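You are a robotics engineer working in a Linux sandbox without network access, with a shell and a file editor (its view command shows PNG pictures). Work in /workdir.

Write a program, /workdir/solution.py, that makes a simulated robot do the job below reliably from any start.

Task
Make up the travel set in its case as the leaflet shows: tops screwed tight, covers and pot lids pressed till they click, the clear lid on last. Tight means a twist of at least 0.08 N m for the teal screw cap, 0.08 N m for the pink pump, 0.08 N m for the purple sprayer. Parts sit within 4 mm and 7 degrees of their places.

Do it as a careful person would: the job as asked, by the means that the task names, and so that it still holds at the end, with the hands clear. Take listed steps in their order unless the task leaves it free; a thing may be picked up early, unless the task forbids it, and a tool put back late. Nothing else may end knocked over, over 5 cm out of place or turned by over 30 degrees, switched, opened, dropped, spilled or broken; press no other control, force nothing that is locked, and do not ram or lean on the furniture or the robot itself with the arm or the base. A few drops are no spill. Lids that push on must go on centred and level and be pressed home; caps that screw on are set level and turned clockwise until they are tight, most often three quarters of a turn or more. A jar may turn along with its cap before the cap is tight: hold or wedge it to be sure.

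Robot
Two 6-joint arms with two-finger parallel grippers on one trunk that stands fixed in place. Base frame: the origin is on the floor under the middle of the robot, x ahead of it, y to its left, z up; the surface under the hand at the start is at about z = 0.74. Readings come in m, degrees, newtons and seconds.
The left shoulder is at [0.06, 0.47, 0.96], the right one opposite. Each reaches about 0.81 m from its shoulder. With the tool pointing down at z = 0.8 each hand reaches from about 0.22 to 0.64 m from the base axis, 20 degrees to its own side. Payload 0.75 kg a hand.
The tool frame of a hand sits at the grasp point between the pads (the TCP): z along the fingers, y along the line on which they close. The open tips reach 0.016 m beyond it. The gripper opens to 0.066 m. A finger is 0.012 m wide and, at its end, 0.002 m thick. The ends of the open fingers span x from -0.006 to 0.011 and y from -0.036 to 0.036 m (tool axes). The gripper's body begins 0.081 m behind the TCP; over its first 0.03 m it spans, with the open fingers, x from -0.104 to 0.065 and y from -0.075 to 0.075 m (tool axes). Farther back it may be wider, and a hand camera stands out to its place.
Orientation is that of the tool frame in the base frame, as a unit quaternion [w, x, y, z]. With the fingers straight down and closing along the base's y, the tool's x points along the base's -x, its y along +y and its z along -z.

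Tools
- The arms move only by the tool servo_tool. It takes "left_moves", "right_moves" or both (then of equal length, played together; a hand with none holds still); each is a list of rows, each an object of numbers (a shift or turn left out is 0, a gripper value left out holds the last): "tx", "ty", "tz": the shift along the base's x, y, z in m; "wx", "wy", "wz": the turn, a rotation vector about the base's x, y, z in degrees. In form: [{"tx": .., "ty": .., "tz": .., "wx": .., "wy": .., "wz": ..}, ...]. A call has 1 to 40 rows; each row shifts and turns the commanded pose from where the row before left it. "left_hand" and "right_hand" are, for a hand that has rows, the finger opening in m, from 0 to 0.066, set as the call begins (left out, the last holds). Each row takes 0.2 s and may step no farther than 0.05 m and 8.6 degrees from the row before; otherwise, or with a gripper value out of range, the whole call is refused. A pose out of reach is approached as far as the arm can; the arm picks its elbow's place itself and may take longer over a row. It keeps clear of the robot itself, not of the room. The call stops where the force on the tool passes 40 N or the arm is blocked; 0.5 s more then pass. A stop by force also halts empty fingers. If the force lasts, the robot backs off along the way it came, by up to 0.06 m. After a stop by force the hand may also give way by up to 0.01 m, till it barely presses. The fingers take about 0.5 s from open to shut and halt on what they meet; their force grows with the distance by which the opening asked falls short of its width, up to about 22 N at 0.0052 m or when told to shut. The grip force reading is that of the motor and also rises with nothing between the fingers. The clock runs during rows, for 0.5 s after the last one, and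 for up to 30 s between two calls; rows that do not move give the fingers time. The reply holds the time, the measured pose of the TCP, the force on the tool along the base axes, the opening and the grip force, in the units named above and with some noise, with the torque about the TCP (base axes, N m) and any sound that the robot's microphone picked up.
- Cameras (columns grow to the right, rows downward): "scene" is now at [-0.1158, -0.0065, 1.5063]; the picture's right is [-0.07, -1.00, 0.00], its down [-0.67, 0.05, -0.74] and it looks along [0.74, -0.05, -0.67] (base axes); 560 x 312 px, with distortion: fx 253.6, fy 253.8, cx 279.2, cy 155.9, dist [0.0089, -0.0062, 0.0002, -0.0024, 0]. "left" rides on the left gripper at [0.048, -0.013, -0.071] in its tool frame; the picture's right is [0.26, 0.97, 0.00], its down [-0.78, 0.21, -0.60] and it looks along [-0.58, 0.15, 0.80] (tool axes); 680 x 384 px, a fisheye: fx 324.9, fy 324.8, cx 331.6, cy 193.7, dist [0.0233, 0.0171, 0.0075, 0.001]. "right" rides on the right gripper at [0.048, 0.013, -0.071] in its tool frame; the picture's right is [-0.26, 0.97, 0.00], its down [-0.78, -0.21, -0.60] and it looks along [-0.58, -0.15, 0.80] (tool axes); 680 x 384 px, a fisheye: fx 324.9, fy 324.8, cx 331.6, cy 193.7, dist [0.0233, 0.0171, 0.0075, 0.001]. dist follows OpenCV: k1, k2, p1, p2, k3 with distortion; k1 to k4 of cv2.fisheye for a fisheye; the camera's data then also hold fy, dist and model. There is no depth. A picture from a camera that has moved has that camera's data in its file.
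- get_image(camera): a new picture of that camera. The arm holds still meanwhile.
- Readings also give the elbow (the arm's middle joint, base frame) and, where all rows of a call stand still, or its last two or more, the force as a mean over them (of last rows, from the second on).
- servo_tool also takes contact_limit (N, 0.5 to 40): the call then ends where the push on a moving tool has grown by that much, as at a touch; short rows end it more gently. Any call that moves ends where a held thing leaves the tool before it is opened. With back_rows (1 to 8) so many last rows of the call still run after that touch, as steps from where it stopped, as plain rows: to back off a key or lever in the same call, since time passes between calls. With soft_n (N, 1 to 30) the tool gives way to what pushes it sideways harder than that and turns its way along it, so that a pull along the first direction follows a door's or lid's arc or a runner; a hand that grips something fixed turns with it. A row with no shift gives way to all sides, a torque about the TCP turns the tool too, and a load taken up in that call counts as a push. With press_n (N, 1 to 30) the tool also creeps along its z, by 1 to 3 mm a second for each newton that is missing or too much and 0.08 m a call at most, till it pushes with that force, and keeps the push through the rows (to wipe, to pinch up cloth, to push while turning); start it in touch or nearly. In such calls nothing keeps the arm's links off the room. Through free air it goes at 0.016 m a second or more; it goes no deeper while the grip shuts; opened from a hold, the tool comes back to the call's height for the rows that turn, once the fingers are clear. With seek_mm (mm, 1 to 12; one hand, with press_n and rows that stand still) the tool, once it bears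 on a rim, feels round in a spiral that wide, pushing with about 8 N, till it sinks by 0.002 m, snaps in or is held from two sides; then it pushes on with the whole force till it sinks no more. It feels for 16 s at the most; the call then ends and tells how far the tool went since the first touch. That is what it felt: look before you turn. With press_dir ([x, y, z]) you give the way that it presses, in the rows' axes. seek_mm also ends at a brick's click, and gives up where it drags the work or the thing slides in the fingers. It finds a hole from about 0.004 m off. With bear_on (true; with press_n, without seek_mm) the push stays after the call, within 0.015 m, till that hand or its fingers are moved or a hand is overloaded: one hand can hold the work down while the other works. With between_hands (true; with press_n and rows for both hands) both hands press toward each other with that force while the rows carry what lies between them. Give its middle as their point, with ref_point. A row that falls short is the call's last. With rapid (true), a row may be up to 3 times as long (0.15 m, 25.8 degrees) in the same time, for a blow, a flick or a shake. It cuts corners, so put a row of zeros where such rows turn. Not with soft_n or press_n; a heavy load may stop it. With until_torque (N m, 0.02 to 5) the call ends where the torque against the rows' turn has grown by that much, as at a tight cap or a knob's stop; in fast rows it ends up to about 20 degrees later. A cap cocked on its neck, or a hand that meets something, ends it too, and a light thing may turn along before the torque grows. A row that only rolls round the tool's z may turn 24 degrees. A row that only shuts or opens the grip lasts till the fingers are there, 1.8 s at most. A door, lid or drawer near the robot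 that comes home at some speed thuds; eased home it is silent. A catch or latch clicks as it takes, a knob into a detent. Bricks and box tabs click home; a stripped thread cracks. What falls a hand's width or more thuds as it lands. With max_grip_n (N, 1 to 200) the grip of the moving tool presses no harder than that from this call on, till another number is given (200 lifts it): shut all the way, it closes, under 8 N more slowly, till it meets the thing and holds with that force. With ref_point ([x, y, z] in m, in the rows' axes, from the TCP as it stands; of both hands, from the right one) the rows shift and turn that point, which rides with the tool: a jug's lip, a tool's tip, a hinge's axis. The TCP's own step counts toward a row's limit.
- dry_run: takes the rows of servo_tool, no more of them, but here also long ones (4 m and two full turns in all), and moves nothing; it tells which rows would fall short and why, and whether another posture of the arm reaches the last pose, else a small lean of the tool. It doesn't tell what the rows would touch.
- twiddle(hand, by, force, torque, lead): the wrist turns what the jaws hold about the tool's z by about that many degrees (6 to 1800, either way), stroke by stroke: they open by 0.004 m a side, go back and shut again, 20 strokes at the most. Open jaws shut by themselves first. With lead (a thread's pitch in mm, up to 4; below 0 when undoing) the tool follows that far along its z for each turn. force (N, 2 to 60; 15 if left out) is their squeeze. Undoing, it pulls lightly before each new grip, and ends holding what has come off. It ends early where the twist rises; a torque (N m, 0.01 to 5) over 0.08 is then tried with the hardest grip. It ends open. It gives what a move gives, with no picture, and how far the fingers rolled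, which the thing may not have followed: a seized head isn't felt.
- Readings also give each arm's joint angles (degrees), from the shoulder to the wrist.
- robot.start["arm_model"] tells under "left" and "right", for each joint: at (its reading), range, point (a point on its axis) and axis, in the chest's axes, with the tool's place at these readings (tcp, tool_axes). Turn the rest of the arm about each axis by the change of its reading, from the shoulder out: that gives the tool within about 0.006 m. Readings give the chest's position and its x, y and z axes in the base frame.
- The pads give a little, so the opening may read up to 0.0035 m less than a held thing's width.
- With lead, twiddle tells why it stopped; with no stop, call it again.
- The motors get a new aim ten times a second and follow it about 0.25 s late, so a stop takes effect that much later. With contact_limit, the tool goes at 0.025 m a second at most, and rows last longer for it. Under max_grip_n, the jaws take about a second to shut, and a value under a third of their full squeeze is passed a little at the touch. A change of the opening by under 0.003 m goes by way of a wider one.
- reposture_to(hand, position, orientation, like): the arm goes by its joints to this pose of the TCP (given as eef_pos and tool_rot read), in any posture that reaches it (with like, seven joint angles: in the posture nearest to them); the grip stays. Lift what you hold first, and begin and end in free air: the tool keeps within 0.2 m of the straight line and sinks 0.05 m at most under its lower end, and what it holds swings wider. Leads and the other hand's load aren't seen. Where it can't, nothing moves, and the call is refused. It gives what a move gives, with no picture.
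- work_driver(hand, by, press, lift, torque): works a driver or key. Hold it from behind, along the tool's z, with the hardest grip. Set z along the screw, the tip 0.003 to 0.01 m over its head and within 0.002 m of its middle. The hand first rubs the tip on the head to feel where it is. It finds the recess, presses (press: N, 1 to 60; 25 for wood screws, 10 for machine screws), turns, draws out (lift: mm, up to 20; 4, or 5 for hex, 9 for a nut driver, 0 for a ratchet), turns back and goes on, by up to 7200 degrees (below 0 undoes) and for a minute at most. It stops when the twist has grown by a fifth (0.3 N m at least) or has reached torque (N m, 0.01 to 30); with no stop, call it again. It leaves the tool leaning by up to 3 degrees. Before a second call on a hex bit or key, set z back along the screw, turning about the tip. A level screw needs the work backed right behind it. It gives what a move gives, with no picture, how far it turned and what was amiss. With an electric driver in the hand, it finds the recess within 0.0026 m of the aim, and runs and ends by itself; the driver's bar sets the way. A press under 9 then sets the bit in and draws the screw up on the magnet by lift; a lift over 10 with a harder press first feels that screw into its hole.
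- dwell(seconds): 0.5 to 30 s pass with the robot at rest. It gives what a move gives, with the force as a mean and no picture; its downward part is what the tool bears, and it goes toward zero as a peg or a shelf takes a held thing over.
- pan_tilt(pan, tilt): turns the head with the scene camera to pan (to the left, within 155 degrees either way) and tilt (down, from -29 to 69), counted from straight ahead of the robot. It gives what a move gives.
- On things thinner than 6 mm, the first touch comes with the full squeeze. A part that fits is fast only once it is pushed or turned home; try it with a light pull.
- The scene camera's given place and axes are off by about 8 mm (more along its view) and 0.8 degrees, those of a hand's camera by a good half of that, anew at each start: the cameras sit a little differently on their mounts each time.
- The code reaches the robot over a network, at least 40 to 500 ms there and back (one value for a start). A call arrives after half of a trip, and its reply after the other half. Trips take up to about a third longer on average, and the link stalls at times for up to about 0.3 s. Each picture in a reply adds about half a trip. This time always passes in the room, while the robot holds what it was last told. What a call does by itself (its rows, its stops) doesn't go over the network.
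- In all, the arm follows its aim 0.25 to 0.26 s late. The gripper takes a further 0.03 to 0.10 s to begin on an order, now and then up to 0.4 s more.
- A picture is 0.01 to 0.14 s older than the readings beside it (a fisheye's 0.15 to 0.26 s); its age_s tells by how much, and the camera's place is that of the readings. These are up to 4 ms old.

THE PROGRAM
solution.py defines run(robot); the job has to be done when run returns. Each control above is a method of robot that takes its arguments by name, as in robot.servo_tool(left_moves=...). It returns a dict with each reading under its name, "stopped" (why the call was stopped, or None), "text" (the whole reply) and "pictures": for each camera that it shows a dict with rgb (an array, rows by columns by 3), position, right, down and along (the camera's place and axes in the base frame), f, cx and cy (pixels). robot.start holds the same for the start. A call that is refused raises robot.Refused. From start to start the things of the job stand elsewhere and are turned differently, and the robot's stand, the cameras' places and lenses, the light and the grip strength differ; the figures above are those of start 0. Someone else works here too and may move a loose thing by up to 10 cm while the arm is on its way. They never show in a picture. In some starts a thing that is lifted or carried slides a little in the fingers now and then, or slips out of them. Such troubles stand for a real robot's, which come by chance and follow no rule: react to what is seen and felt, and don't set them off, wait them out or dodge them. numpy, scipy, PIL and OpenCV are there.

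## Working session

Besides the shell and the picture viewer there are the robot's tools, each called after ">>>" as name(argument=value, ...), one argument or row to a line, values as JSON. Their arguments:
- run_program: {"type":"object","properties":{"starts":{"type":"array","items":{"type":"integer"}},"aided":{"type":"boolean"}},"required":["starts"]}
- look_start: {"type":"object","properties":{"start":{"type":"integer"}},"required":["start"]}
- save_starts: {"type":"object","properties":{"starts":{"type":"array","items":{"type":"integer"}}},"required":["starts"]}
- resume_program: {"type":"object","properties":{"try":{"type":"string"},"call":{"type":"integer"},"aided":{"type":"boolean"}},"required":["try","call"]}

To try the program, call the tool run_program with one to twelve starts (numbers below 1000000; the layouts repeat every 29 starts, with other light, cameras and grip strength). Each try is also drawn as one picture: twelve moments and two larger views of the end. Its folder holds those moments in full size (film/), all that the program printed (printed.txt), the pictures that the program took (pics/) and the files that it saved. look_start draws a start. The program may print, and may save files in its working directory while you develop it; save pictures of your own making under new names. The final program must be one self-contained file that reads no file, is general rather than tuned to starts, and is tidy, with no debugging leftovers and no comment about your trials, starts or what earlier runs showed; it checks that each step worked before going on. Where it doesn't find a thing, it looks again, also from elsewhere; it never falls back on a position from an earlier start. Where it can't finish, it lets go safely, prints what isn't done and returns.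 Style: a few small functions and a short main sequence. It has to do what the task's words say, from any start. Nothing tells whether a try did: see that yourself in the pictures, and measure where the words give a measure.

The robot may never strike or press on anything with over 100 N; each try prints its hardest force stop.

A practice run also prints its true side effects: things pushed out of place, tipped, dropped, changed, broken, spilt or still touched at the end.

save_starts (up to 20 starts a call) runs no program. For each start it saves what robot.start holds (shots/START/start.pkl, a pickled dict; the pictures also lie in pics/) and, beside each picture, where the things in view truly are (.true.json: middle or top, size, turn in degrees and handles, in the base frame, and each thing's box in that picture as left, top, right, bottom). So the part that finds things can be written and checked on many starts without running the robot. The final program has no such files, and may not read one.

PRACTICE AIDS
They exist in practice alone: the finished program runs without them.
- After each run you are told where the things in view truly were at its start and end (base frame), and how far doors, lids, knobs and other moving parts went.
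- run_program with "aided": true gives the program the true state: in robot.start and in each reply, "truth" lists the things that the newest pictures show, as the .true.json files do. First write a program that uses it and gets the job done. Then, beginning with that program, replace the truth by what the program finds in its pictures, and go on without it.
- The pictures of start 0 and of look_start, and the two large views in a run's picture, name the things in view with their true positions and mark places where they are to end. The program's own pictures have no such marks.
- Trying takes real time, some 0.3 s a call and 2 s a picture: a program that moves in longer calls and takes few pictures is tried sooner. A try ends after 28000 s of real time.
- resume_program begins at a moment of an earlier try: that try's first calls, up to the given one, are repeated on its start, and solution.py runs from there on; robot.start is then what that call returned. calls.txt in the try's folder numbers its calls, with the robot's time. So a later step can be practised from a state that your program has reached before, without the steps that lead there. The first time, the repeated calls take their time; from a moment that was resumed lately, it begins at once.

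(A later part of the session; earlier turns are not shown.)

```bash
cd /workdir; ls; wc -l src/*.py dev/*; ls runs | tail -20; free -g; df -h . | tail -1
```

```text
data
dev
pics
runs
shots
solution.py
src
start0
tru.py
v
      104 src/10_geometry.py
      276 src/20_things.py
      186 src/30_arm.py
      221 src/40_view.py
      111 src/50_calibrate.py
      269 src/60_scene.py
      198 src/70_plan.py
       99 src/80_look.py
      230 src/85_work.py
        7 src/90_main.py
       11 dev/a20.py
       21 dev/a21.py
       16 dev/a22.py
        8 dev/a23.py
       29 dev/a24.py
        8 dev/a25.py
       29 dev/a26.py
       41 dev/a27.py
       24 dev/a28.py
       15 dev/a29.py
        5 dev/a30.py
       24 dev/an1.py
       20 dev/an10.py
       23 dev/an1b.py
       19 dev/an2.py
       22 dev/an3.py
       66 dev/an4.py
       17 dev/an5.py
       20 dev/an6.py
       20 dev/an7.py
       23 dev/an8.py
       32 dev/an9.py
        8 dev/b1.py
       49 dev/b2.py
       13 dev/b3.py
       11 dev/b4.py
       13 dev/b5.py
       22 dev/b6.py
       15 dev/b7.py
        9 dev/b8.py
       21 dev/b9.py
       50 dev/base.py
       31 dev/c1.py
       21 dev/c2.py
       15 dev/c3.py
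        8 dev/c4.py
       10 dev/c5.py
       16 dev/c6.py
        7 dev/c7.py
        3 dev/c8.py
       12 dev/cal13.pkl
        2 dev/cal13_old.pkl
       47 dev/cam.py
        7 dev/d1.py
        8 dev/d2.py
       27 dev/d3.py
        6 dev/d4.py
       17 dev/e1.py
        9 dev/e10.py
       10 dev/e11.py
       33 dev/e12.py
        6 dev/e13.py
       37 dev/e2.py
       26 dev/e3.py
       18 dev/e4.py
       16 dev/e5.py
       22 dev/e6.py
       18 dev/e7.py
       20 dev/e8.py
       16 dev/e9.py
        6 dev/ed.py
   159066 dev/fing.pkl
        3 dev/lg
       75 dev/lib.py
        3 dev/mk
       17 dev/mont.py
        8 dev/see.py
    17700 dev/tr.pkl
       98 dev/xc.py
       38 dev/xd.py
       82 dev/xe.py
       23 dev/xp.py
   179992 total
023_start8
023_start9
024_start0
025_start1
025_start10
025_start2
025_start3
025_start4
025_start5
025_start6
025_start7
025_start8
025_start9
026_start4
027_start4
028_start4
029_start4
030_start4
031_start4
032_start4
               total        used        free      shared  buff/cache   available
Mem:               3           0           3           0           0           3
Swap:              0           0           0
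/dev/vda        252G  3.3G   78G   5% /
```

```bash
cd /workdir; cat src/10_geometry.py src/20_things.py
```

```text
"""Makes up the travel set in its case, in the leaflet's order.

Lengths are in mm and angles in degrees; poses are 4x4 matrices. The arms' readings are
calibrated against the case first, so that cameras and fingers share one accurate frame.
"""
import itertools
import re
from contextlib import suppress
from copy import copy
from dataclasses import dataclass, replace
from functools import cached_property, lru_cache
from operator import itemgetter

import cv2
import numpy as np
from numpy.linalg import inv, norm
from scipy import ndimage
from scipy.sparse.csgraph import dijkstra
from scipy.spatial import ConvexHull
from scipy.spatial.transform import Rotation

first = itemgetter(0)


class Trouble(Exception):
    """A step did not work out."""


# ---------------------------------------------------------------- geometry

def pose(shift=(0, 0, 0), turn=(0, 0, 0)):
    matrix = np.eye(4)
    matrix[:3, :3] = cv2.Rodrigues(np.radians(np.array(turn, float)))[0]
    matrix[:3, 3] = shift
    return matrix


def spin(angle):
    return pose(turn=(0, 0, angle))


def pitch(angle):
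    return pose(turn=(0, angle, 0))


def rise(height):
    return pose((0, 0, height))


def twist(matrix):
    """Shift and rotation vector of a pose."""
    turn = cv2.Rodrigues(np.ascontiguousarray(matrix[:3, :3]))[0].ravel()
    return np.r_[matrix[:3, 3], np.degrees(turn)]


def nudged(matrix, change):
    """The pose shifted, and turned about its own origin, along the outer axes."""
    result = pose(matrix[:3, 3] + change[:3], change[3:6])
    result[:3, :3] = result[:3, :3] @ matrix[:3, :3]
    return result


def difference(goal, start):
    """The change that nudges start to goal."""
    return np.r_[goal[:3, 3] - start[:3, 3], twist(goal @ inv(start))[3:]]


def carry(matrix, points):
    return np.asarray(points) @ matrix[:3, :3].T + matrix[:3, 3]


def local(matrix, points):
    """The points as seen from the pose."""
    return (points - matrix[:3, 3]) @ matrix[:3, :3]


def unit(vectors):
    return vectors / (norm(vectors, axis=-1, keepdims=True) + 1e-12)


def heading(vector):
    return np.degrees(np.arctan2(vector[..., 1], vector[..., 0]))


def tilt(vector):
    """Angle from straight up."""
    return np.degrees(np.arctan2(norm(vector[..., :2], axis=-1), vector[..., 2]))


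def solve(residual, spread, start=None, scale=np.inf, rounds=4):
    """Robust Gauss-Newton with a prior of the given spread about zero.

    Returns the solution, its residuals and its information matrix."""
    prior = np.diag(1 / np.square(np.array(spread, float)))
    x = np.zeros(len(spread)) if start is None else start
    for _ in range(rounds):
        error = residual(x)
        slopes = np.array([(residual(x + step) - error) / 0.01 for step in np.eye(len(x)) * 0.01])
        weighted = slopes / (1 + (error / scale) ** 2)
        information = weighted @ slopes.T + prior
        x = x - np.linalg.solve(information, weighted @ error + prior @ x)
    return x, residual(x), information


# ---------------------------------------------------------------- shapes

TABLE, FELT, DECK = 740.0, 748.0, 780.0  # heights of the table, the board and the case's white top


def outline(half_x, half_y, radius=0, at=(0, 0, 0), step=3.0, inward=False):
    """Edges (rows of point, tangent, outward) round a level rectangle with rounded corners."""
    rows = []
    for quarter, signs in enumerate(((1, 1), (-1, 1), (-1, -1), (1, -1))):
        corner = np.r_[np.multiply(signs, (half_x - radius, half_y - radius)), 0] + at
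        side = 2 * ((half_y if quarter % 2 else half_x) - radius)
        arc, straight = (np.arange(0.5, round(n / step)) / max(1, round(n / step)) for n in (1.57 * radius, side))
        for turned, gone in [(t, 0) for t in arc] + [(1, t) for t in straight]:
            outward, tangent = spin(90 * (quarter + turned))[:3, :2].T
            rows.append((corner + radius * outward + gone * side * tangent, tangent, -outward if inward else outward))
    return np.array(rows)


def segment(start, end, outward, count):
    return np.array([(point, unit(np.subtract(end, start)), outward) for point in np.linspace(start, end, count)])


class Solid:
    """A convex body. Its shade is 1 if it is white, -1 if it is dark and 0 if it has its part's colour."""

    def __init__(self, points, shade=0):
        self.points, self.shade = np.array(points, float), shade
        self.hull = ConvexHull(self.points)
        planes = np.unique(self.hull.equations.round(4), axis=0)
        self.normals, self.offsets = planes[:, :3], planes[:, 3]
        self.low, self.high = self.points.min(axis=0), self.points.max(axis=0)
        self.middle, self.radius = (self.low + self.high) / 2, norm(self.high - self.low) / 2

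    def gap(self, points, far=20):
        """How near the nearest of the points comes."""
        near = points[np.all((points > self.low - far) & (points < self.high + far), axis=1)]
        return (near @ self.normals.T + self.offsets).max(axis=1).min(initial=far)

    def met(self, eye, points, margin):
        """At what share of their length the lines from the eye to the points enter the body (inf if never)."""
        lines, shares = points - eye, np.full(len(points), np.inf)
        near = norm(self.middle - eye) ** 2 - (unit(lines) @ (self.middle - eye)) ** 2 < (self.radius + 1) ** 2
        rates = lines[near] @ self.normals.T + 1e-12
        crossings = (margin - self.normals @ eye - self.offsets) / rates
        enter, leave = np.where(rates < 0, crossings, 0).max(axis=1), np.where(rates > 0, crossings, np.inf).min(axis=1)
        shares[near] = np.where(enter < leave, enter, np.inf)
        return shares

    def contour(self, eye, step):
        """The edges that bound the body as the eye sees it."""
        rays = self.points - eye
        local = rays @ np.linalg.svd(unit(rays).mean(axis=0)[None])[2].T
        ring = self.points[cv2.convexHull((local[:, 1:] / local[:, :1]).astype(np.float32), returnPoints=False)[:, 0]]
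        sides = np.roll(ring, -1, axis=0) - ring
        ends = np.cumsum(norm(sides, axis=1))
        stations = np.arange(step / 2, ends[-1], step)
        index = np.searchsorted(ends, stations)
        tangents = unit(sides[index])
        points = ring[index] + sides[index] + tangents * (stations - ends[index])[:, None]
        return np.stack([points, tangents, unit(points - points.mean(axis=0))], axis=1)

    def skin(self, step):
        """Points spread over the surface."""
        weights = np.array([(a, b, 24 - a - b) for a in range(25) for b in range(25 - a)]) / 24
        points = np.concatenate(weights @ self.points[self.hull.simplices])
        points = points[np.argsort(-norm(points - points.mean(axis=0), axis=1))]
        return points[np.unique(np.floor(points / step), axis=0, return_index=True)[1]]


def ring(height, half_x, half_y, radius):
    angles = np.radians(np.add.outer((0, 90, 180, 270), np.linspace(0.01, 89.99, 10))).ravel()
    spokes = np.c_[np.cos(angles), np.sin(angles)]
    return np.c_[np.sign(spokes) * (half_x - radius, half_y - radius) + radius * spokes, np.full(40, height)]


def loft(*rings, shade=0):
    return Solid(np.concatenate([ring(*measures) for measures in rings]), shade)


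def drum(radius, bottom, top, shade=0):
    return loft((bottom, radius, radius, radius), (top, radius, radius, radius), shade=shade)


def box(*spans):
    return Solid(list(itertools.product(*spans)))


def rims(half_x, half_y, height):
    """The bright beads round the clear lid."""
    return [Solid(carry(spin(90 * side) @ pose((out, 0, height), (90, 0, 0)), drum(1.2, 6 - half, half - 6).points[::4]), 1)
            for side, (out, half) in enumerate([(half_x, half_y), (half_y, half_x)] * 2)]


OPEN, PINCH = 66.0, np.array([3.5, 0, 9])  # the widest opening; the point of the tool that holds a part


def hold_at(height, bearing, angle, back=0):
    """The tool's pose on a part, at that angle to the part's axis."""
    return rise(height) @ spin(bearing) @ pose((-back * np.sign(angle), 0, 0), (0, 180 - angle, 0)) @ pose(-PINCH)


@dataclass
class Grip:
    """Where a part can be gripped."""
    height: float
    width: float
    step: int = 15  # between the directions from which it can be
    back: float = 0  # how far off the axis, toward the hand
    cost: float = 0

    @property
    def opening(self):
        return self.width + 12


@dataclass(eq=False)
class Kind:
    """A sort of part. Its frame has z along its axis, from the rim that it is set down with."""
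    solids: list  # what shows of it
    grips: list
    lead: float  # from this height over its seat it must go straight down
    entry: float  # at this height the close fit begins
    slack: float = 0  # this much is left to be screwed or pressed
    period: int = 0  # the turn after which it is the same; 0 if it is round
    tilts: tuple = (0, 90, 180)  # at which it can rest
    shell: list = None  # the room it takes up, if that is more than shows

    @property
    def bodies(self):
        return self.shell or self.solids

    @property
    def middle(self):
        return self.solids[0].middle

    @property
    def turned_over(self):
        return rise(self.solids[-1].high[2]) @ pitch(180)

    @cached_property
    def corners(self):
        return np.concatenate([solid.points for solid in self.bodies])

    @cached_property
    def skin(self):
        return np.concatenate([solid.skin(max(7, solid.radius / 6)) for solid in self.bodies])

    @cached_property
    def holds(self):
        """The ways to hold it: each a grip with those poses of the tool that come to the same."""
        ways = []
        for grip, angle in itertools.product(self.grips, range(-120, 121, 10)):
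            period = self.period or grip.step
            hand = carry(hold_at(grip.height, 0, angle, grip.back), hand_points(grip.opening))
            if min(solid.gap(hand) for solid in self.bodies) > 3:
                ways += [(grip, [hold_at(grip.height, bearing, angle, grip.back) for bearing in range(start, 360, period)])
                         for start in range(0, period, grip.step)]
        return [grip for grip, _ in ways], np.array([tools for _, tools in ways])

    def resting(self, spot, angle, yaw):
        """Its pose when it rests with its middle over the spot."""
        turned = spin(yaw) @ pitch(angle) @ pose(-self.middle)
        return pose(spot) @ rise(-carry(turned, self.corners)[:, 2].min()) @ turned


BOTTLE = Kind([loft((0, 16.6, 16.6, 5.4), (1.5, 17.4, 17.4, 6.2), (61.7, 17.4, 17.4, 6.2), (64.8, 16.4, 16.4, 6.7)),
               drum(8.7, 64.8, 84)], [Grip(50, 35, 90), Grip(77, 17.5, 30, cost=4)], 26, 26, period=360, tilts=(0, 90))
CAP = Kind([drum(12.9, 0, 17.9)], [Grip(11, 26)], 15, 15, 6)
PUMP = Kind([drum(12.9, 0, 17.5), drum(9.6, 17.5, 24.3), drum(6.5, 30.5, 40.8, 1), drum(1.6, -47.8, 0, 1)],
            [Grip(10, 26), Grip(-14, 3.2, cost=5), Grip(-30, 3.2, cost=7)], 63, 15, 6, tilts=(88, 105))
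COVER = Kind([loft((0, 12.85, 12.85, 12.85), (26, 12.85, 12.85, 12.85), (28, 11.5, 11.5, 11.5))], [Grip(17, 26)], 24, 7, 1.5)
POT = Kind([drum(19.6, 0, 30.5), drum(16.7, 30.5, 39.6)], [Grip(26.5, 39)], 14, 14)
POT_LID = Kind([drum(19.7, 0, 15.8)], [Grip(10.5, 39)], 9, 9, 1.5)
CLEAR_LID = Kind([loft((116.6, 33.8, 5.7, 3), (118.2, 34.8, 6.7, 3.8), (134.3, 34.8, 6.7, 3.8), (135.9, 33.8, 5.7, 3), shade=-1)]
                 + rims(88.5, 61.45, 114.3) + rims(88.5, 61.45, 3.3),
                 [Grip(128, 13.5, 180), Grip(128, 13.5, 180, back=22, cost=2)], 110, 16, period=180, tilts=(0,),
                 shell=[box((-90, 90), (-63, 63), (0, 116.5)), box((-35, 35), (-6.7, 6.7), (116.5, 136))])


@dataclass(eq=False)
class Part:
    name: str
    colour: str
    kind: Kind
    seat: np.ndarray  # where it belongs, in the case's frame
    base: object = None  # the part that it goes on
    place: np.ndarray = None  # where it is, if that is known
    last_seen: np.ndarray = None
    failures: tuple = ()  # poses of the tool at which its handling went wrong
    doubtful: bool = False
    seated: bool = False
    fast: bool = False  # screwed tight, clicked home or all the way down

    @property
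    def middle(self):
        return carry(self.place, self.kind.middle)

    def lose(self):
        self.last_seen, self.place, self.seated = self.middle, None, False


def leaflet():
    """The parts in the order of the leaflet's steps. The bottles' labels face the pots."""
    square, circular = {"teal": 56, "pink": 0, "purple": -56}, {"yellow": 32, "green": -32}
    steps = [(colour, "bottle", BOTTLE, (27, y, -26)) for colour, y in square.items()]
    steps += [("teal", "screw cap", CAP, (27, 56, 43)), ("pink", "pump", PUMP, (27, 0, 43)), ("purple", "sprayer", PUMP, (27, -56, 43))]
    steps += [(colour, "cover", COVER, (27, square[colour], 60.5)) for colour in ("pink", "purple")]
    steps += [(colour, "pot", POT, (-29, y, -14)) for colour, y in circular.items()]
    steps += [(colour, "pot lid", POT_LID, (-29, y, 17)) for colour, y in circular.items()]
    parts, topmost = [], {}
    for colour, name, kind, at in steps:
        topmost[colour] = Part(f"{colour} {name}", colour, kind, pose(at, (0, 0, 180)), topmost.get(colour))
        parts.append(topmost[colour])
    return parts + [Part("clear lid", "navy", CLEAR_LID, pose((0, 0, -16), (0, 0, 90)))]


# The case's frame: middle of its white top, x from the pots toward the bottles.
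CASE_CUTOUTS = ([(18.05, 18.05, 6, (27, y, 0)) for y in (-56, 0, 56)]
                + [(3.7, 17.8, 0, (51.2, y, 0)) for y in (-56, 0, 56)]
                + [(20.2, 20.2, 20.2, (-29, y, 0)) for y in (-32, 32)]
                + [(7, 7, 0, (-29, y, 0)) for y in (-67.2, 67.2)])
CASE_EDGES = np.concatenate([outline(59.05, 86.05)] + [outline(*cutout, inward=True) for cutout in CASE_CUTOUTS])
CASE_BODIES = [box((-59, 59), (-86, 86), (-16, 0)), box((-65, 65), (-92, 92), (-32, -16))]
CASE_MARKS = {"teal": (51, 56), "pink": (51, 0), "purple": (51, -56), "yellow": (-29, 67), "green": (-29, -67)}

# In the felt board's frame: its rack, and the room to be left for the basket and the wall.
BOARD_HALVES = (155, 380)
FIXTURES = [box((94, 126), (-335, -225), (0, 54)), box((180, 420), (-660, -415), (-8, 95)), box((-300, 600), (620, 900), (-8, 700))]

# The leaflet on its stand, from the middle of its lower edge.
SHEET_EDGES = outline(148.5, 210, at=(148.5, 0, 0), step=12) @ pitch(62.5)[:3, :3]
SHEET_BODY = Solid([(x, y, z) for x, z in ((0, 0), (137, 263), (193, 0)) for y in (-210, 210)])
TRUNK = box((-300, 130), (-560, 560), (0, 1000))


def both_fingers(points, opening):
    """Points of one finger, given from its tip's inner face, set on either side of the tool."""
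    shifted = np.add(points, (0, opening / 2, 0))
    return [shifted, shifted * (1, -1, 1)]


def finger_edges(opening):
    edges = np.concatenate([segment((0, 0.08, 15.8), (7, 0.08, 15.75), (0, 0, 1), 8),
                            segment((-2.13, 0.28, 14), (-15.75, 3.98, -25), (-1, -1, 0), 20),
                            segment((8.88, 2.52, 14), (16.74, 19.52, -25), (1, 1, 0), 20)])
    edges[:, 0, 1] += opening / 2
    return np.concatenate([edges, edges * (1, -1, 1)])


FINGER = np.array([(8.5, 0, 16), (8.5, 1.7, 16), (-1.5, 0, 16), (-1.5, 1.7, 16), (19.5, 5.3, -39),
                   (19.5, 25.6, -39), (-33, 8.5, -75), (-33, 27, -75), (10, 8.5, -75), (10, 30, -75)])


@lru_cache(maxsize=None)
def finger_corners(opening):
    return np.concatenate(both_fingers(FINGER, opening))


def finger_pieces(opening):
    """The fingers as convex clouds of points, in the tool's frame."""
    wedge = np.concatenate([np.linspace(a, b, 5) for a, b in itertools.combinations(FINGER, 2)])
    circle = outline(10.5, 10.5, 10.5)[:, 0]
    knuckle = np.concatenate([np.c_[circle[:, 0] + 16.5, np.full(len(circle), y), circle[:, 1] - 50] for y in (5.8, 17, 28)])
    return both_fingers(wedge, opening) + both_fingers(knuckle, opening)


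HAND_BODY = np.concatenate([box(*spans).skin(16) for spans in (
    ((-41, 25), (-78, 78), (-108, -62)), ((-33, 33), (-33, 33), (-235, -105)),
    ((42, 68), (-28, 28), (-93, -59)), ((-115, -35), (-28, 28), (-143, -92)))])


@lru_cache(maxsize=None)
def hand_points(opening):
    return np.concatenate([HAND_BODY] + [Solid(piece).skin(8) for piece in finger_pieces(opening)])
```

```bash
cd /workdir; cat src/30_arm.py
```

```text
# ---------------------------------------------------------------- the arms

ELBOW, FOREARM, HAND_LENGTH = np.array([59.55, 0, 300]), 300.0, 199.75
UPPER_ARM, ELBOW_OFFSET = norm(ELBOW), tilt(ELBOW)
REACH = 595
JOINT_LOW = np.array([-100, -60, 32, -130, 12, -168])
JOINT_HIGH = np.array([100, 67.5, 150, 130, 121, 168])
STIFFNESS = np.radians([43, 300, 300, 150, 150, 10.4])  # N m per degree
DOWN = pitch(180)


def hand_pose(place, bearing, lean=0, roll=0):
    """Fingers down, their tips then swung out by lean toward the bearing."""
    return pose(place, (0, 0, bearing)) @ pitch(180 - lean) @ spin(roll)


class Arm:
    """One arm with its camera. Joint angles and poses are true ones unless named as read."""

    def __init__(self, robot, side):
        self.robot, self.side = robot, side
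        self.sense = -1 if side == "left" else 1
        start = robot.start
        self.shoulder = np.round(1000 * np.add(start["chest position"], start["arm_model"][side]["point"][1]))
        self.base, self.offsets, self.balance = pose(self.shoulder), np.zeros(6), 1
        self.rest, self.clicked = hand_pose((300, self.shoulder[1], 1040), 0), False
        self.note(start)
        self.mount = inv(self.read_tool(self.reading)) @ camera_pose(start["pictures"][side])
        self.trail, self.goal, self.loaded = np.zeros(6), self.joints, self.joints
        self.aim = self.unchain(pose(self.chain(self.reading)[:3, 3] + (0, 0, 10)) @ DOWN)

    def chain(self, q):
        """The tool's pose from the shoulder."""
        elbow = spin(self.sense * q[0]) @ pitch(q[1]) @ pose(ELBOW, (0, q[2], 0))
        wrist = elbow @ pose((0, 0, FOREARM), (0, 0, self.sense * q[3])) @ pitch(q[4])
        return wrist @ pose((0, 0, HAND_LENGTH), (0, 0, self.sense * q[5]))

    def unchain(self, tools):
        """Joint angles for one or more poses from the shoulder; the arm is straight if it is too far."""
        wrist = tools[..., :3, 3] - HAND_LENGTH * tools[..., :3, 2]
        span = np.clip(norm(wrist, axis=-1), 10, UPPER_ARM + FOREARM - 0.01)
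        lift = np.degrees(np.arccos((UPPER_ARM ** 2 + span ** 2 - FOREARM ** 2) / (2 * UPPER_ARM * span)))
        bend = np.degrees(np.arccos((span ** 2 - UPPER_ARM ** 2 - FOREARM ** 2) / (2 * UPPER_ARM * FOREARM)))
        upper, lower = tilt(wrist) - lift - ELBOW_OFFSET, bend + ELBOW_OFFSET
        forearm = Rotation.from_euler("ZY", np.stack([heading(wrist), upper + lower], axis=-1), degrees=True)
        rest = forearm.inv().as_matrix() @ tools[..., :3, :3]
        return np.stack([self.sense * heading(wrist), upper, lower, self.sense * heading(rest[..., 2]),
                         tilt(rest[..., 2]), self.sense * heading(rest[..., 2, :] * (-1, 1, 1))], axis=-1)

    def tool_at(self, q):
        return self.base @ self.chain(q)

    def joints_for(self, tool):
        return self.unchain(inv(self.base) @ tool)

    def read_tool(self, reading):
        return pose(self.shoulder) @ self.chain(reading)

    @property
    def joints(self):
        return self.reading + self.offsets

    @property
    def tool(self):
        return self.tool_at(self.joints)

    @staticmethod
    def sag(q):
        """How far the aim has to lead each joint to bear the arm's weight."""
        upper, lower = np.sin(np.radians([q[1] + ELBOW_OFFSET, q[1] + q[2]]))
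        return np.array([0, -1.11 * upper - 0.75 * lower, -0.52 * lower, 0, 0, 0])

    def friction(self, q):
        """How far each joint trails its aim when it moves."""
        return np.array([0.25, 0.17 + 0.39 * abs(self.sag(q)[1]), 0.37, 0.08, 0.08, 0.38])

    def jacobian(self, q, point=(0, 0, 0)):
        """Shift and turn of a point of the tool (columns) for a degree of each joint (rows)."""
        here = self.tool_at(q) @ pose(point)
        return np.array([difference(self.tool_at(q + step) @ pose(point), here) for step in np.eye(6) / 100]) * 100

    def note(self, reply):
        rounded, place = np.delete(reply[self.side + "_joint angles"], 2), 1000 * np.array(reply[self.side + "_eef_pos"])
        self.reading = rounded + solve(lambda x: (self.read_tool(rounded + x)[:3, 3] - place) / 0.1, [0.03] * 6, rounds=1)[0]
        self.opening = 1000 * reply[self.side + "_grip_width"]
        self.clicked |= bool(re.search(r"heard:.*(snap|click)", reply["text"]))
        self.stopped = reply["stopped"]

    def rows_to(self, aim, pace):
        """Rows that take the aim there along a straight line of the joints."""
        count = 1
        while True:
            tools = [self.read_tool(q) for q in np.linspace(self.aim, aim, count + 1)]
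            steps = np.array([difference(b, a) for a, b in zip(tools, tools[1:])])
            excess = max(norm(steps[:, :3], axis=1).max() / pace, norm(steps[:, 3:], axis=1).max() / 8.4)
            if excess <= 1:
                self.aim = aim
                return list(steps / [1000, 1000, 1000, 1, 1, 1])
            count = max(count + 1, int(count * excess))

    def drive(self, aims=(), pace=48, opening=None, rest=0, **options):
        """Runs through the aims at so many mm a row, then stands still for so many rows."""
        lead = difference(self.chain(self.aim), self.chain(self.reading))
        steps = [step for aim in aims for step in self.rows_to(aim, pace)] + [np.zeros(6)] * rest
        rows = [dict(zip(("tx", "ty", "tz", "wx", "wy", "wz"), map(float, step))) for step in steps]
        if opening is not None:
            options[self.side + "_hand"] = min(opening, OPEN) / 1000
        for start in range(0, len(rows), 40):
            self.note(self.robot.servo_tool(**{self.side + "_moves": rows[start:start + 40]}, **options))
            if self.stopped:
                self.aim = self.unchain(nudged(self.chain(self.reading), lead))
                self.goal = self.loaded = self.joints
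                if "until_torque" not in options:
                    raise Trouble(self.stopped)
                return

    def move(self, *path, push=0, **options):
        """Goes through the joint angles, leading each by what weight, friction and a push downward take."""
        aims = []
        for q in np.clip(path, JOINT_LOW - (20, 20, 20, 40, 20, 3), JOINT_HIGH + (20, 2, 20, 40, 2, 3)):
            loaded = q - push * np.degrees(self.jacobian(q)[:, 2]) / 1000 / STIFFNESS if push else q
            self.trail = np.clip(self.trail + 8 * (loaded - self.loaded), -1, 1)
            self.goal, self.loaded = q, loaded
            aims.append(loaded - self.offsets + self.sag(q) + self.friction(q) * self.trail)
        self.drive(aims, **options)

    def line(self, start, end, step=20):
        change = difference(end, start)
        count = int(max(norm(change[:3]) / step, norm(change[3:]) / 7)) + 1
        return [self.joints_for(nudged(start, change * (k + 1) / count)) for k in range(count)]

    def glide(self, tool, step=12, **options):
        """Goes straight to a pose."""
        self.move(*self.line(self.tool_at(self.goal), tool, step), **options)

    def lowered(self, depth):
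        """The pose last asked for, but this far under where the tool is."""
        tool = self.tool_at(self.goal)
        return rise(self.tool[2, 3] - depth - tool[2, 3]) @ tool

    def grip(self, opening, force=200):
        self.drive(rest=1, opening=opening, max_grip_n=force)

    def wrist_step(self, point, shift):
        """The turn of the wrist that shifts a point of the tool sideways. The wrist has the least friction."""
        slopes = self.jacobian(self.goal, point)[3:] * (1, 1, 0.3, 0.3, 0.3, 1)
        return np.r_[0, 0, 0, np.linalg.lstsq(slopes.T, np.r_[shift[:2], 0, 0, 0, 0])[0]]

    def settle(self, tool, point=(0, 0, 0), tolerance=0.5):
        """Brings a point of the tool to its place in free air. A wag of the hand frees the joints."""
        for wag in (1.5, -1.5, 1.5, -1.5, 1.5):
            error = carry(tool, point) - carry(self.tool, point)
            if norm(error) > 2.8:
                self.glide(pose(0.8 * error) @ self.tool_at(self.goal))
            elif norm(error[:2]) > tolerance:
                self.trail[:3] = 0
                q = self.goal + self.wrist_step(point, 0.75 * error)
                self.move(q + (0, 0, 0, 0, 0, wag), q)

    def reckon_aim(self):
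        """The robot does not tell its aim, and stops change it: in free air it follows from the readings."""
        error = difference(self.chain(self.reading + self.sag(self.joints) + self.friction(self.joints) * self.trail),
                           self.chain(self.aim))
        trust = np.clip(max(norm(error[:3]) / 6, norm(error[3:]) / 2), 0.4, 1)
        self.aim = self.unchain(nudged(self.chain(self.aim), trust * error))

    def raised(self, tool, height):
        """The pose so much higher, drawn in as far as the arm's reach demands."""
        wrist = carry(rise(height) @ tool, (0, 0, -HAND_LENGTH)) - self.base[:3, 3]
        spare = np.sqrt(max(REACH ** 2 - wrist[2] ** 2, 0)) - norm(wrist[:2])
        return pose(min(spare, 0) * unit(wrist * (1, 1, 0))) @ rise(height) @ tool

    def strain(self, tools):
        """How awkward one or more poses are for the arm; inf if out of its range."""
        q = self.joints_for(tools)
        excess = [(58 - q[..., 2]) / 10, (28 - q[..., 4]) / 8, (abs(q[..., 3]) - 70) / 30, (abs(q[..., 5]) - 120) / 50]
        return np.where(np.all((q > JOINT_LOW) & (q < JOINT_HIGH), axis=-1), np.maximum(excess, 0).sum(axis=0), np.inf)

    def look(self):
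        picture = self.robot.get_image(camera=self.side)["pictures"][self.side]
        view = View(picture, self.tool @ self.mount, self.balance)
        for piece in finger_pieces(self.opening):
            view.hidden |= view.cover(carry(self.tool, piece), 2)
        return view
```

```bash
cd /workdir; cat src/40_view.py src/50_calibrate.py
```

```text
# ---------------------------------------------------------------- pictures

def camera_pose(picture):
    u, _, v = np.linalg.svd(np.c_[picture["right"], picture["down"], picture["along"]])
    matrix = pose(1000 * np.array(picture["position"]))
    matrix[:3, :3] = u @ v
    return matrix


def sample(image, pixels):
    return cv2.remap(image, pixels.astype(np.float32), None, cv2.INTER_LINEAR, borderMode=cv2.BORDER_REPLICATE)


def grown(mask, pixels):
    disc = cv2.getStructuringElement(cv2.MORPH_ELLIPSE, (2 * pixels + 1,) * 2)
    return cv2.dilate(mask.astype(np.uint8), disc) > 0


# Each colour's hue between the hues at which it has faded out, and its least saturation.
HUES = {"navy": (170, 224, 278, 0.13), "teal": (120, 180, 214, 0.13), "pink": (268, 336, 392, 0.085),
        "purple": (225, 256, 320, 0.1), "yellow": (36, 47, 100, 0.2), "green": (55, 104, 165, 0.13)}


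class View:
    """A picture with its camera's pose and the pixels that are of no use."""

    def __init__(self, picture, camera, balance=1):
        self.raw, self.balance = np.asarray(picture["rgb"], np.uint8), balance
        self.camera, self.eye = camera, camera[:3, 3]
        self.fisheye = picture["model"] == "fisheye"
        self.focal = np.array([picture["f"], picture["fy"]])
        self.centre = np.array([picture["cx"], picture["cy"]]) - 0.5
        self.distortion = np.array(picture["dist"], float)
        rows, columns = np.indices(self.raw.shape[:2])
        self.hidden = np.hypot(columns - self.centre[0], rows - self.centre[1]) > 1.11 * self.focal[0]
        self.hidden[:2] = self.hidden[-2:] = self.hidden[:, :2] = self.hidden[:, -2:] = True

    def project(self, points):
        local = (points - self.eye) @ self.camera[:3, :3]
        radius, k = norm(local[..., :2], axis=-1) + 1e-9, self.distortion
        if self.fisheye:
            a = np.arctan2(radius, local[..., 2])
            bent = a * (1 + a * a * (k[0] + a * a * (k[1] + a * a * (k[2] + a * a * k[3]))))
        else:
            a = np.minimum(radius / np.maximum(local[..., 2], 1), 2)
            bent = a * (1 + a * a * (k[0] + a * a * k[1]))
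        return local[..., :2] * (bent / radius)[..., None] * self.focal + self.centre

    def rays(self, pixels):
        lens = cv2.fisheye if self.fisheye else cv2
        flat = ((np.reshape(pixels, (-1, 1, 2)) - self.centre) / self.focal).astype(float)
        flat = lens.undistortPoints(flat, np.eye(3), self.distortion)[:, 0]
        return unit(np.c_[flat, np.ones(len(flat))]) @ self.camera[:3, :3].T

    def on_level(self, pixels, height):
        rays = self.rays(pixels)
        return self.eye + rays * (height - self.eye[2]) / np.minimum(rays[:, 2:], -1e-3)

    def cover(self, points, margin=0):
        """The pixels that a convex thing takes up."""
        mask = np.zeros(self.hidden.shape, np.uint8)
        corners = np.clip(self.project(points), -2000, 2000) * 16
        cv2.fillConvexPoly(mask, cv2.convexHull(corners.astype(np.int32)), 1, shift=4)
        return grown(mask, margin)

    def first_met(self, points, bodies):
        """At what share of their length the lines of sight to the points meet the first of the bodies (inf if never)."""
        shares, rays = np.full(len(points), np.inf), unit(points - self.eye)
        for place, solid in bodies:
            middle = carry(place, solid.middle) - self.eye
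            if middle @ middle - (rays @ middle).max(initial=0) ** 2 < solid.radius ** 2:
                shares = np.minimum(shares, solid.met(local(place, self.eye), local(place, points), 0.5))
        return shares

    def shows(self, pixels):
        index = np.clip(np.round(pixels), 0, np.array(self.hidden.shape[::-1]) - 1).astype(int)
        return ~self.hidden[index[..., 1], index[..., 0]]

    @property
    def rgb(self):
        return self.raw * np.float32(self.balance)

    @property
    @lru_cache(maxsize=6)
    def whiteness(self):
        return np.minimum.reduce(cv2.split(self.rgb))

    @property
    @lru_cache(maxsize=6)
    def brightness(self):
        return np.maximum.reduce(cv2.split(self.rgb))

    @lru_cache(maxsize=4)
    def tint(self, colour):
        """How much of the colour each pixel has."""
        low, hue, high = np.radians(HUES[colour][:3])
        shares = [np.sin(np.radians([0, 120, 240]) - end) / np.sin(hue - end) for end in (low, high)]
        return np.minimum(*cv2.split(cv2.transform(self.rgb, np.array(shares)))).clip(0)

    @lru_cache(maxsize=6)
    def purity(self, colour):
        """The tint with light and shade somewhat evened out."""
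        return 120 * self.tint(colour) / (self.brightness + 60)

    def saturation(self, colour, points):
        pixels = self.project(points)[None]
        return sample(self.tint(colour), pixels)[0] / (sample(self.brightness, pixels)[0] + 5)

    def patches(self, colour):
        if colour == "navy":  # walls and table have its hue, but are not darker than what is round them
            around = cv2.morphologyEx(self.whiteness, cv2.MORPH_CLOSE, np.ones((71, 71)))
            return (self.tint(colour) > HUES[colour][3] * self.brightness) & (self.whiteness < 0.75 * around)
        smooth = [cv2.GaussianBlur(image, (0, 0), 0.8) for image in (self.tint(colour), self.brightness)]
        return smooth[0] > HUES[colour][3] * (smooth[1] + 25)

    def contours(self, place, solids):
        """For each solid, those of its bounding edges that none of the others crosses."""
        eye = carry(inv(place), self.eye)
        for solid in solids:
            edges = solid.contour(eye, max(1.2, solid.radius / 20))
            for other in solids:
                edges = edges if other is solid else edges[np.isinf(other.met(eye, edges[:, 0], 0.7))]
            yield solid, edges

    def edge_pixels(self, place, edges):
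        """Where edges (rows of point, tangent, outward) show, with their outward normals."""
        pixels, ahead, outside = (self.project(carry(place, edges[:, 0] + 0.1 * step))
                                  for step in (0, edges[:, 1], edges[:, 2]))
        normals = unit((ahead - pixels)[:, ::-1] * [1, -1])
        return pixels, normals * np.sign(np.sum((outside - pixels) * normals, axis=1))[:, None]

    def match(self, place, edges, image, reach, least, zoom=1):
        """Pairs each edge point with the nearest steep outward fall of the image. So many pixels as zoom count as one."""
        (pixels, normals), reach = self.edge_pixels(place, edges), reach * zoom
        if not len(edges):
            return Matches(self, edges[:, 0], pixels, normals, 0)
        steps = np.arange(-reach - 2, reach + 2.1, 0.5)
        lines = pixels[:, None] + normals[:, None] * steps[:, None]
        along = normals[:, None, ::-1] * [1, -1]
        profile = sum(sample(image, lines + k * along) for k in (-1, 0, 1)) / 3
        fall = -2 * ndimage.gaussian_filter1d(profile, 1.5, axis=1, order=1)
        fall = fall if fall.ndim == 2 else norm(fall, axis=2)
        before, here, after, steps = fall[:, 3:-5], fall[:, 4:-4], fall[:, 5:-3], steps[4:-4]
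        merit = here * (here >= before) * (here > after) * (here > least) * np.exp(-0.5 * (steps / reach) ** 2)
        merit *= self.shows(lines[:, 4:-4])
        best = np.arange(len(pixels)), merit.argmax(axis=1)
        bow = np.minimum(before[best] - 2 * here[best] + after[best], -1e-6)
        found = pixels + normals * (steps[best[1]] + 0.25 * (before[best] - after[best]) / bow)[:, None]
        shown = self.shows(pixels)
        good = shown & (merit[best] > 0)
        return Matches(self, edges[good, 0], found[good], normals[good] / zoom, int(shown.sum()))


@dataclass
class Matches:
    view: View
    points: np.ndarray
    pixels: np.ndarray
    normals: np.ndarray
    sought: int

    def errors(self, place):
        return np.sum((self.view.project(carry(place, self.points)) - self.pixels) * self.normals, axis=1)


@dataclass
class Fit:
    place: np.ndarray
    share: float  # of the edge points sought, those that agree
    count: int
    information: np.ndarray


def fit_edges(find_matches, guess, spread, reaches, pivot=None, bleed=0.15):
    """Moves a pose about a pivot till its edges lie on those in the pictures, searching ever more narrowly."""
    pivot = pose(guess[:3, 3]) if pivot is None else pivot
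    offset = inv(pivot) @ guess
    change = np.zeros(7)  # the last entry: how far all edges bleed outward, in pixels

    def moved(x):
        return pivot @ pose(x[:3], x[3:6]) @ offset

    def residual(x):
        place = moved(x)
        return np.concatenate([group.errors(place) for group in groups] + [[]]) + x[6]

    for reach in reaches:
        groups = [group for group in find_matches(moved(change), reach) if group.sought]
        change, errors, information = solve(residual, np.r_[spread, bleed], change, max(0.4, reach / 4), 3)
    count = int(np.sum(np.abs(errors) < max(0.9, 0.45 * reaches[-1])))
    return Fit(moved(change), count / max(1, sum(group.sought for group in groups)), count, information[:6, :6])


def surest(attempt):
    """The best of a narrow search and, unless that is convincing, of wider ones."""
    fits = []
    for reaches in ((4, 3, 3), (9, 5, 3, 3), (18, 10, 6, 3, 3)):
        if not fits or fits[-1].share < 0.9:
            fits.append(attempt(reaches))
    return max(fits, key=lambda fit: fit.share)


def rough_fit(view, guess, edges, image, reach):
    """Slides, turns and scales the edges' picture to where it fits best; gives that pose."""
    slope = np.stack(np.gradient(cv2.GaussianBlur(image, (0, 0), 2.5))[::-1], axis=-1)
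    slope *= (~view.hidden / (norm(slope, axis=2) + 4))[..., None]
    pixels, normals = view.edge_pixels(guess, edges)
    middle, limit = pixels.mean(axis=0), np.array(image.shape[::-1]) - 1
    shifts = np.mgrid[-reach:reach + 1:3, -reach:reach + 1:3].reshape(2, -1).T
    trials = []
    for angle, size in itertools.product((-6, -3, 0, 3, 6), (0.92, 0.96, 1, 1.04, 1.08)):
        shape = (pixels - middle) @ spin(angle)[:2, :2] * size + middle
        index = np.clip(np.round(shape).astype(int) + shifts[:, None], 0, limit)
        scores = -np.einsum("spk,pk->s", slope[index[..., 1], index[..., 0]], normals)
        trials.append((scores.max(), shape + shifts[scores.argmax()]))
    best = max(trials, key=first)[1]
    change = solve(lambda x: (view.project(carry(nudged(guess, x), edges[:, 0])) - best).ravel() / 10,
                   (30, 30, 30, 3, 3, 3))[0]
    return nudged(guess, change)


# ---------------------------------------------------------------- the case and the calibration

def spot_case(view):
    """The case's rough pose and how well it matches, from a plan view of the picture."""
    cell = 4
    grid = np.mgrid[150:900:cell, -600:700:cell, DECK:DECK + 1].squeeze().transpose(1, 2, 0)
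    plan = sample(view.whiteness, view.project(grid))
    trials = []
    for angle in range(0, 360, 5):
        template = np.zeros((57, 57), np.float32)
        for shape, shade in [((59, 86), 1.0)] + [(cutout, 0.3) for cutout in CASE_CUTOUTS]:
            corners = carry(spin(angle), outline(*shape)[:, 0])[:, 1::-1] / cell + 28
            cv2.fillConvexPoly(template, np.round(corners * 16).astype(np.int32), shade, shift=4)
        _, score, _, (column, row) = cv2.minMaxLoc(cv2.matchTemplate(plan, template, cv2.TM_CCOEFF_NORMED))
        trials.append((score, pose(grid[row + 28, column + 28], (0, 0, angle))))
    return max(trials, key=first)


def colour_balance(views, case):
    """Gains that give the felt in front of the case its known colour."""
    felt = carry(case, np.mgrid[-180:-90:10, -200:200:10, FELT - DECK:FELT - DECK + 1].reshape(3, -1).T)
    colours = np.concatenate([sample(view.rgb, view.project(felt)[None])[0, view.shows(view.project(felt))] for view in views])
    return np.array([1.03, 1, 0.94]) / np.median((colours + 1) / (colours[:, 1:2] + 1), axis=0)


def whitening(fit, noise):
    return np.linalg.cholesky(inv(inv(fit.information) + np.diag(np.square(noise)))).T


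class Calibration:
    """Finds an arm's joint offsets, the pose of its base and that of its camera on the hand."""

    SPREAD = (1, 0.5, 0.6, 2, 2, 2) + (15, 15, 1.5, 0.3, 0.3, 1) + (4, 4, 4, 0.5, 0.5, 0.5)

    def __init__(self, arm, scene):
        self.arm, self.scene, self.case, self.given_mount = arm, scene, scene.case, arm.mount
        self.values, self.sightings, self.fingers = np.zeros(18), [], None
        self.views, self.readings = [], []

    def unpack(self, x):
        return x[:6], nudged(pose(self.arm.shoulder), x[6:12]), nudged(self.given_mount, x[12:])

    def residual(self, x):
        offsets, base, mount = self.unpack(x)
        errors = [weights @ difference(base @ self.arm.chain(reading + offsets) @ mount @ seen, self.case)
                  for reading, seen, weights in self.sightings]
        if self.fingers:
            seen, weights = self.fingers
            errors.append(weights @ twist(mount @ seen))
        return np.concatenate(errors)

    def update(self):
        self.values = solve(self.residual, self.SPREAD, self.values, scale=4)[0]
        self.arm.offsets, self.arm.base, self.arm.mount = self.unpack(self.values)
        for view, reading in zip(self.views, self.readings):
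            view.camera[:] = self.arm.tool_at(reading + self.arm.offsets) @ self.arm.mount

    def sight_case(self, search=0):
        """Takes a picture and uses it if the case shows within so many pixels of where it is expected."""
        view = self.arm.look()
        view.hidden = grown(view.hidden, 8 if search else 0)
        self.views.append(view)
        self.readings.append(self.arm.reading)
        guess = rough_fit(view, self.case, CASE_EDGES[::3], view.whiteness, search) if search else self.case
        fit = self.scene.fit_case(view, guess, (20, 20, 20, 5, 5, 5), (6, 4, 3, 2, 1.5))
        if fit.share > 0.6 and fit.count > 180:
            weights = whitening(fit, (0.2, 0.2, 0.25, 0.07, 0.07, 0.07))
            self.sightings.append((self.arm.reading, inv(view.camera) @ fit.place, weights))
            self.update()

    def sight_fingers(self):
        """In the mean of the pictures the room blurs away and the fingers stay."""
        darkness = -sum(view.rgb.mean(axis=2) for view in self.views) / len(self.views)
        view, edges = View(self.arm.robot.start["pictures"][self.arm.side], self.arm.mount), finger_edges(OPEN)
        fit = fit_edges(lambda place, reach: [view.match(place, edges, darkness, reach, 3)],
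                        np.eye(4), (1.5, 1.5, 1.5, 0.5, 0.5, 3), (14, 8, 4, 2))
        if fit.share > 0.6:
            self.fingers = inv(view.camera) @ fit.place, whitening(fit, (0.15, 0.15, 0.2, 0.05, 0.05, 0.05))
            self.update()


def viewpoint(arm, target, distance, swing, lean, roll):
    """Joint angles that show the target just beyond the fingertips, or None if there are none."""
    bearing = heading(target - arm.shoulder) + swing
    for more in range(0, 50, 4):
        tool = hand_pose((0, 0, 0), bearing, lean + more, roll)
        tool[:3, 3] = target - tool[:3, :3] @ (arm.mount[:3, 3] + distance * unit(np.array([-0.3, -0.12 * arm.sense, 1])))
        q = arm.joints_for(tool)
        if np.all((q > JOINT_LOW) & (q < JOINT_HIGH)):
            return q
    return None


def calibrate(arm, scene):
    calibration, case = Calibration(arm, scene), scene.case
    for distance, swing, lean, roll in ((270, 0, 0, 0), (290, -55, 28, 0), (340, 0, 35, 15), (290, 55, 28, 0),
                                        (255, 40, 15, 110), (270, -10, 35, 120), (290, 0, 10, 10),
                                        (270, -10, 30, -90), (255, -30, 5, -120)):
        q = viewpoint(arm, case[:3, 3], distance, arm.sense * swing, lean, arm.sense * roll)
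        if q is not None:
            arm.move(q, opening=OPEN, rest=2)
            calibration.sight_case(66 if len(calibration.sightings) < 3 else 24)
    if len(calibration.sightings) < 5:
        raise Trouble(f"the {arm.side} camera does not make out the case")
    calibration.sight_fingers()
    arm.balance = colour_balance(calibration.views, case)
    for view in calibration.views:
        view.balance = arm.balance
    return calibration
```

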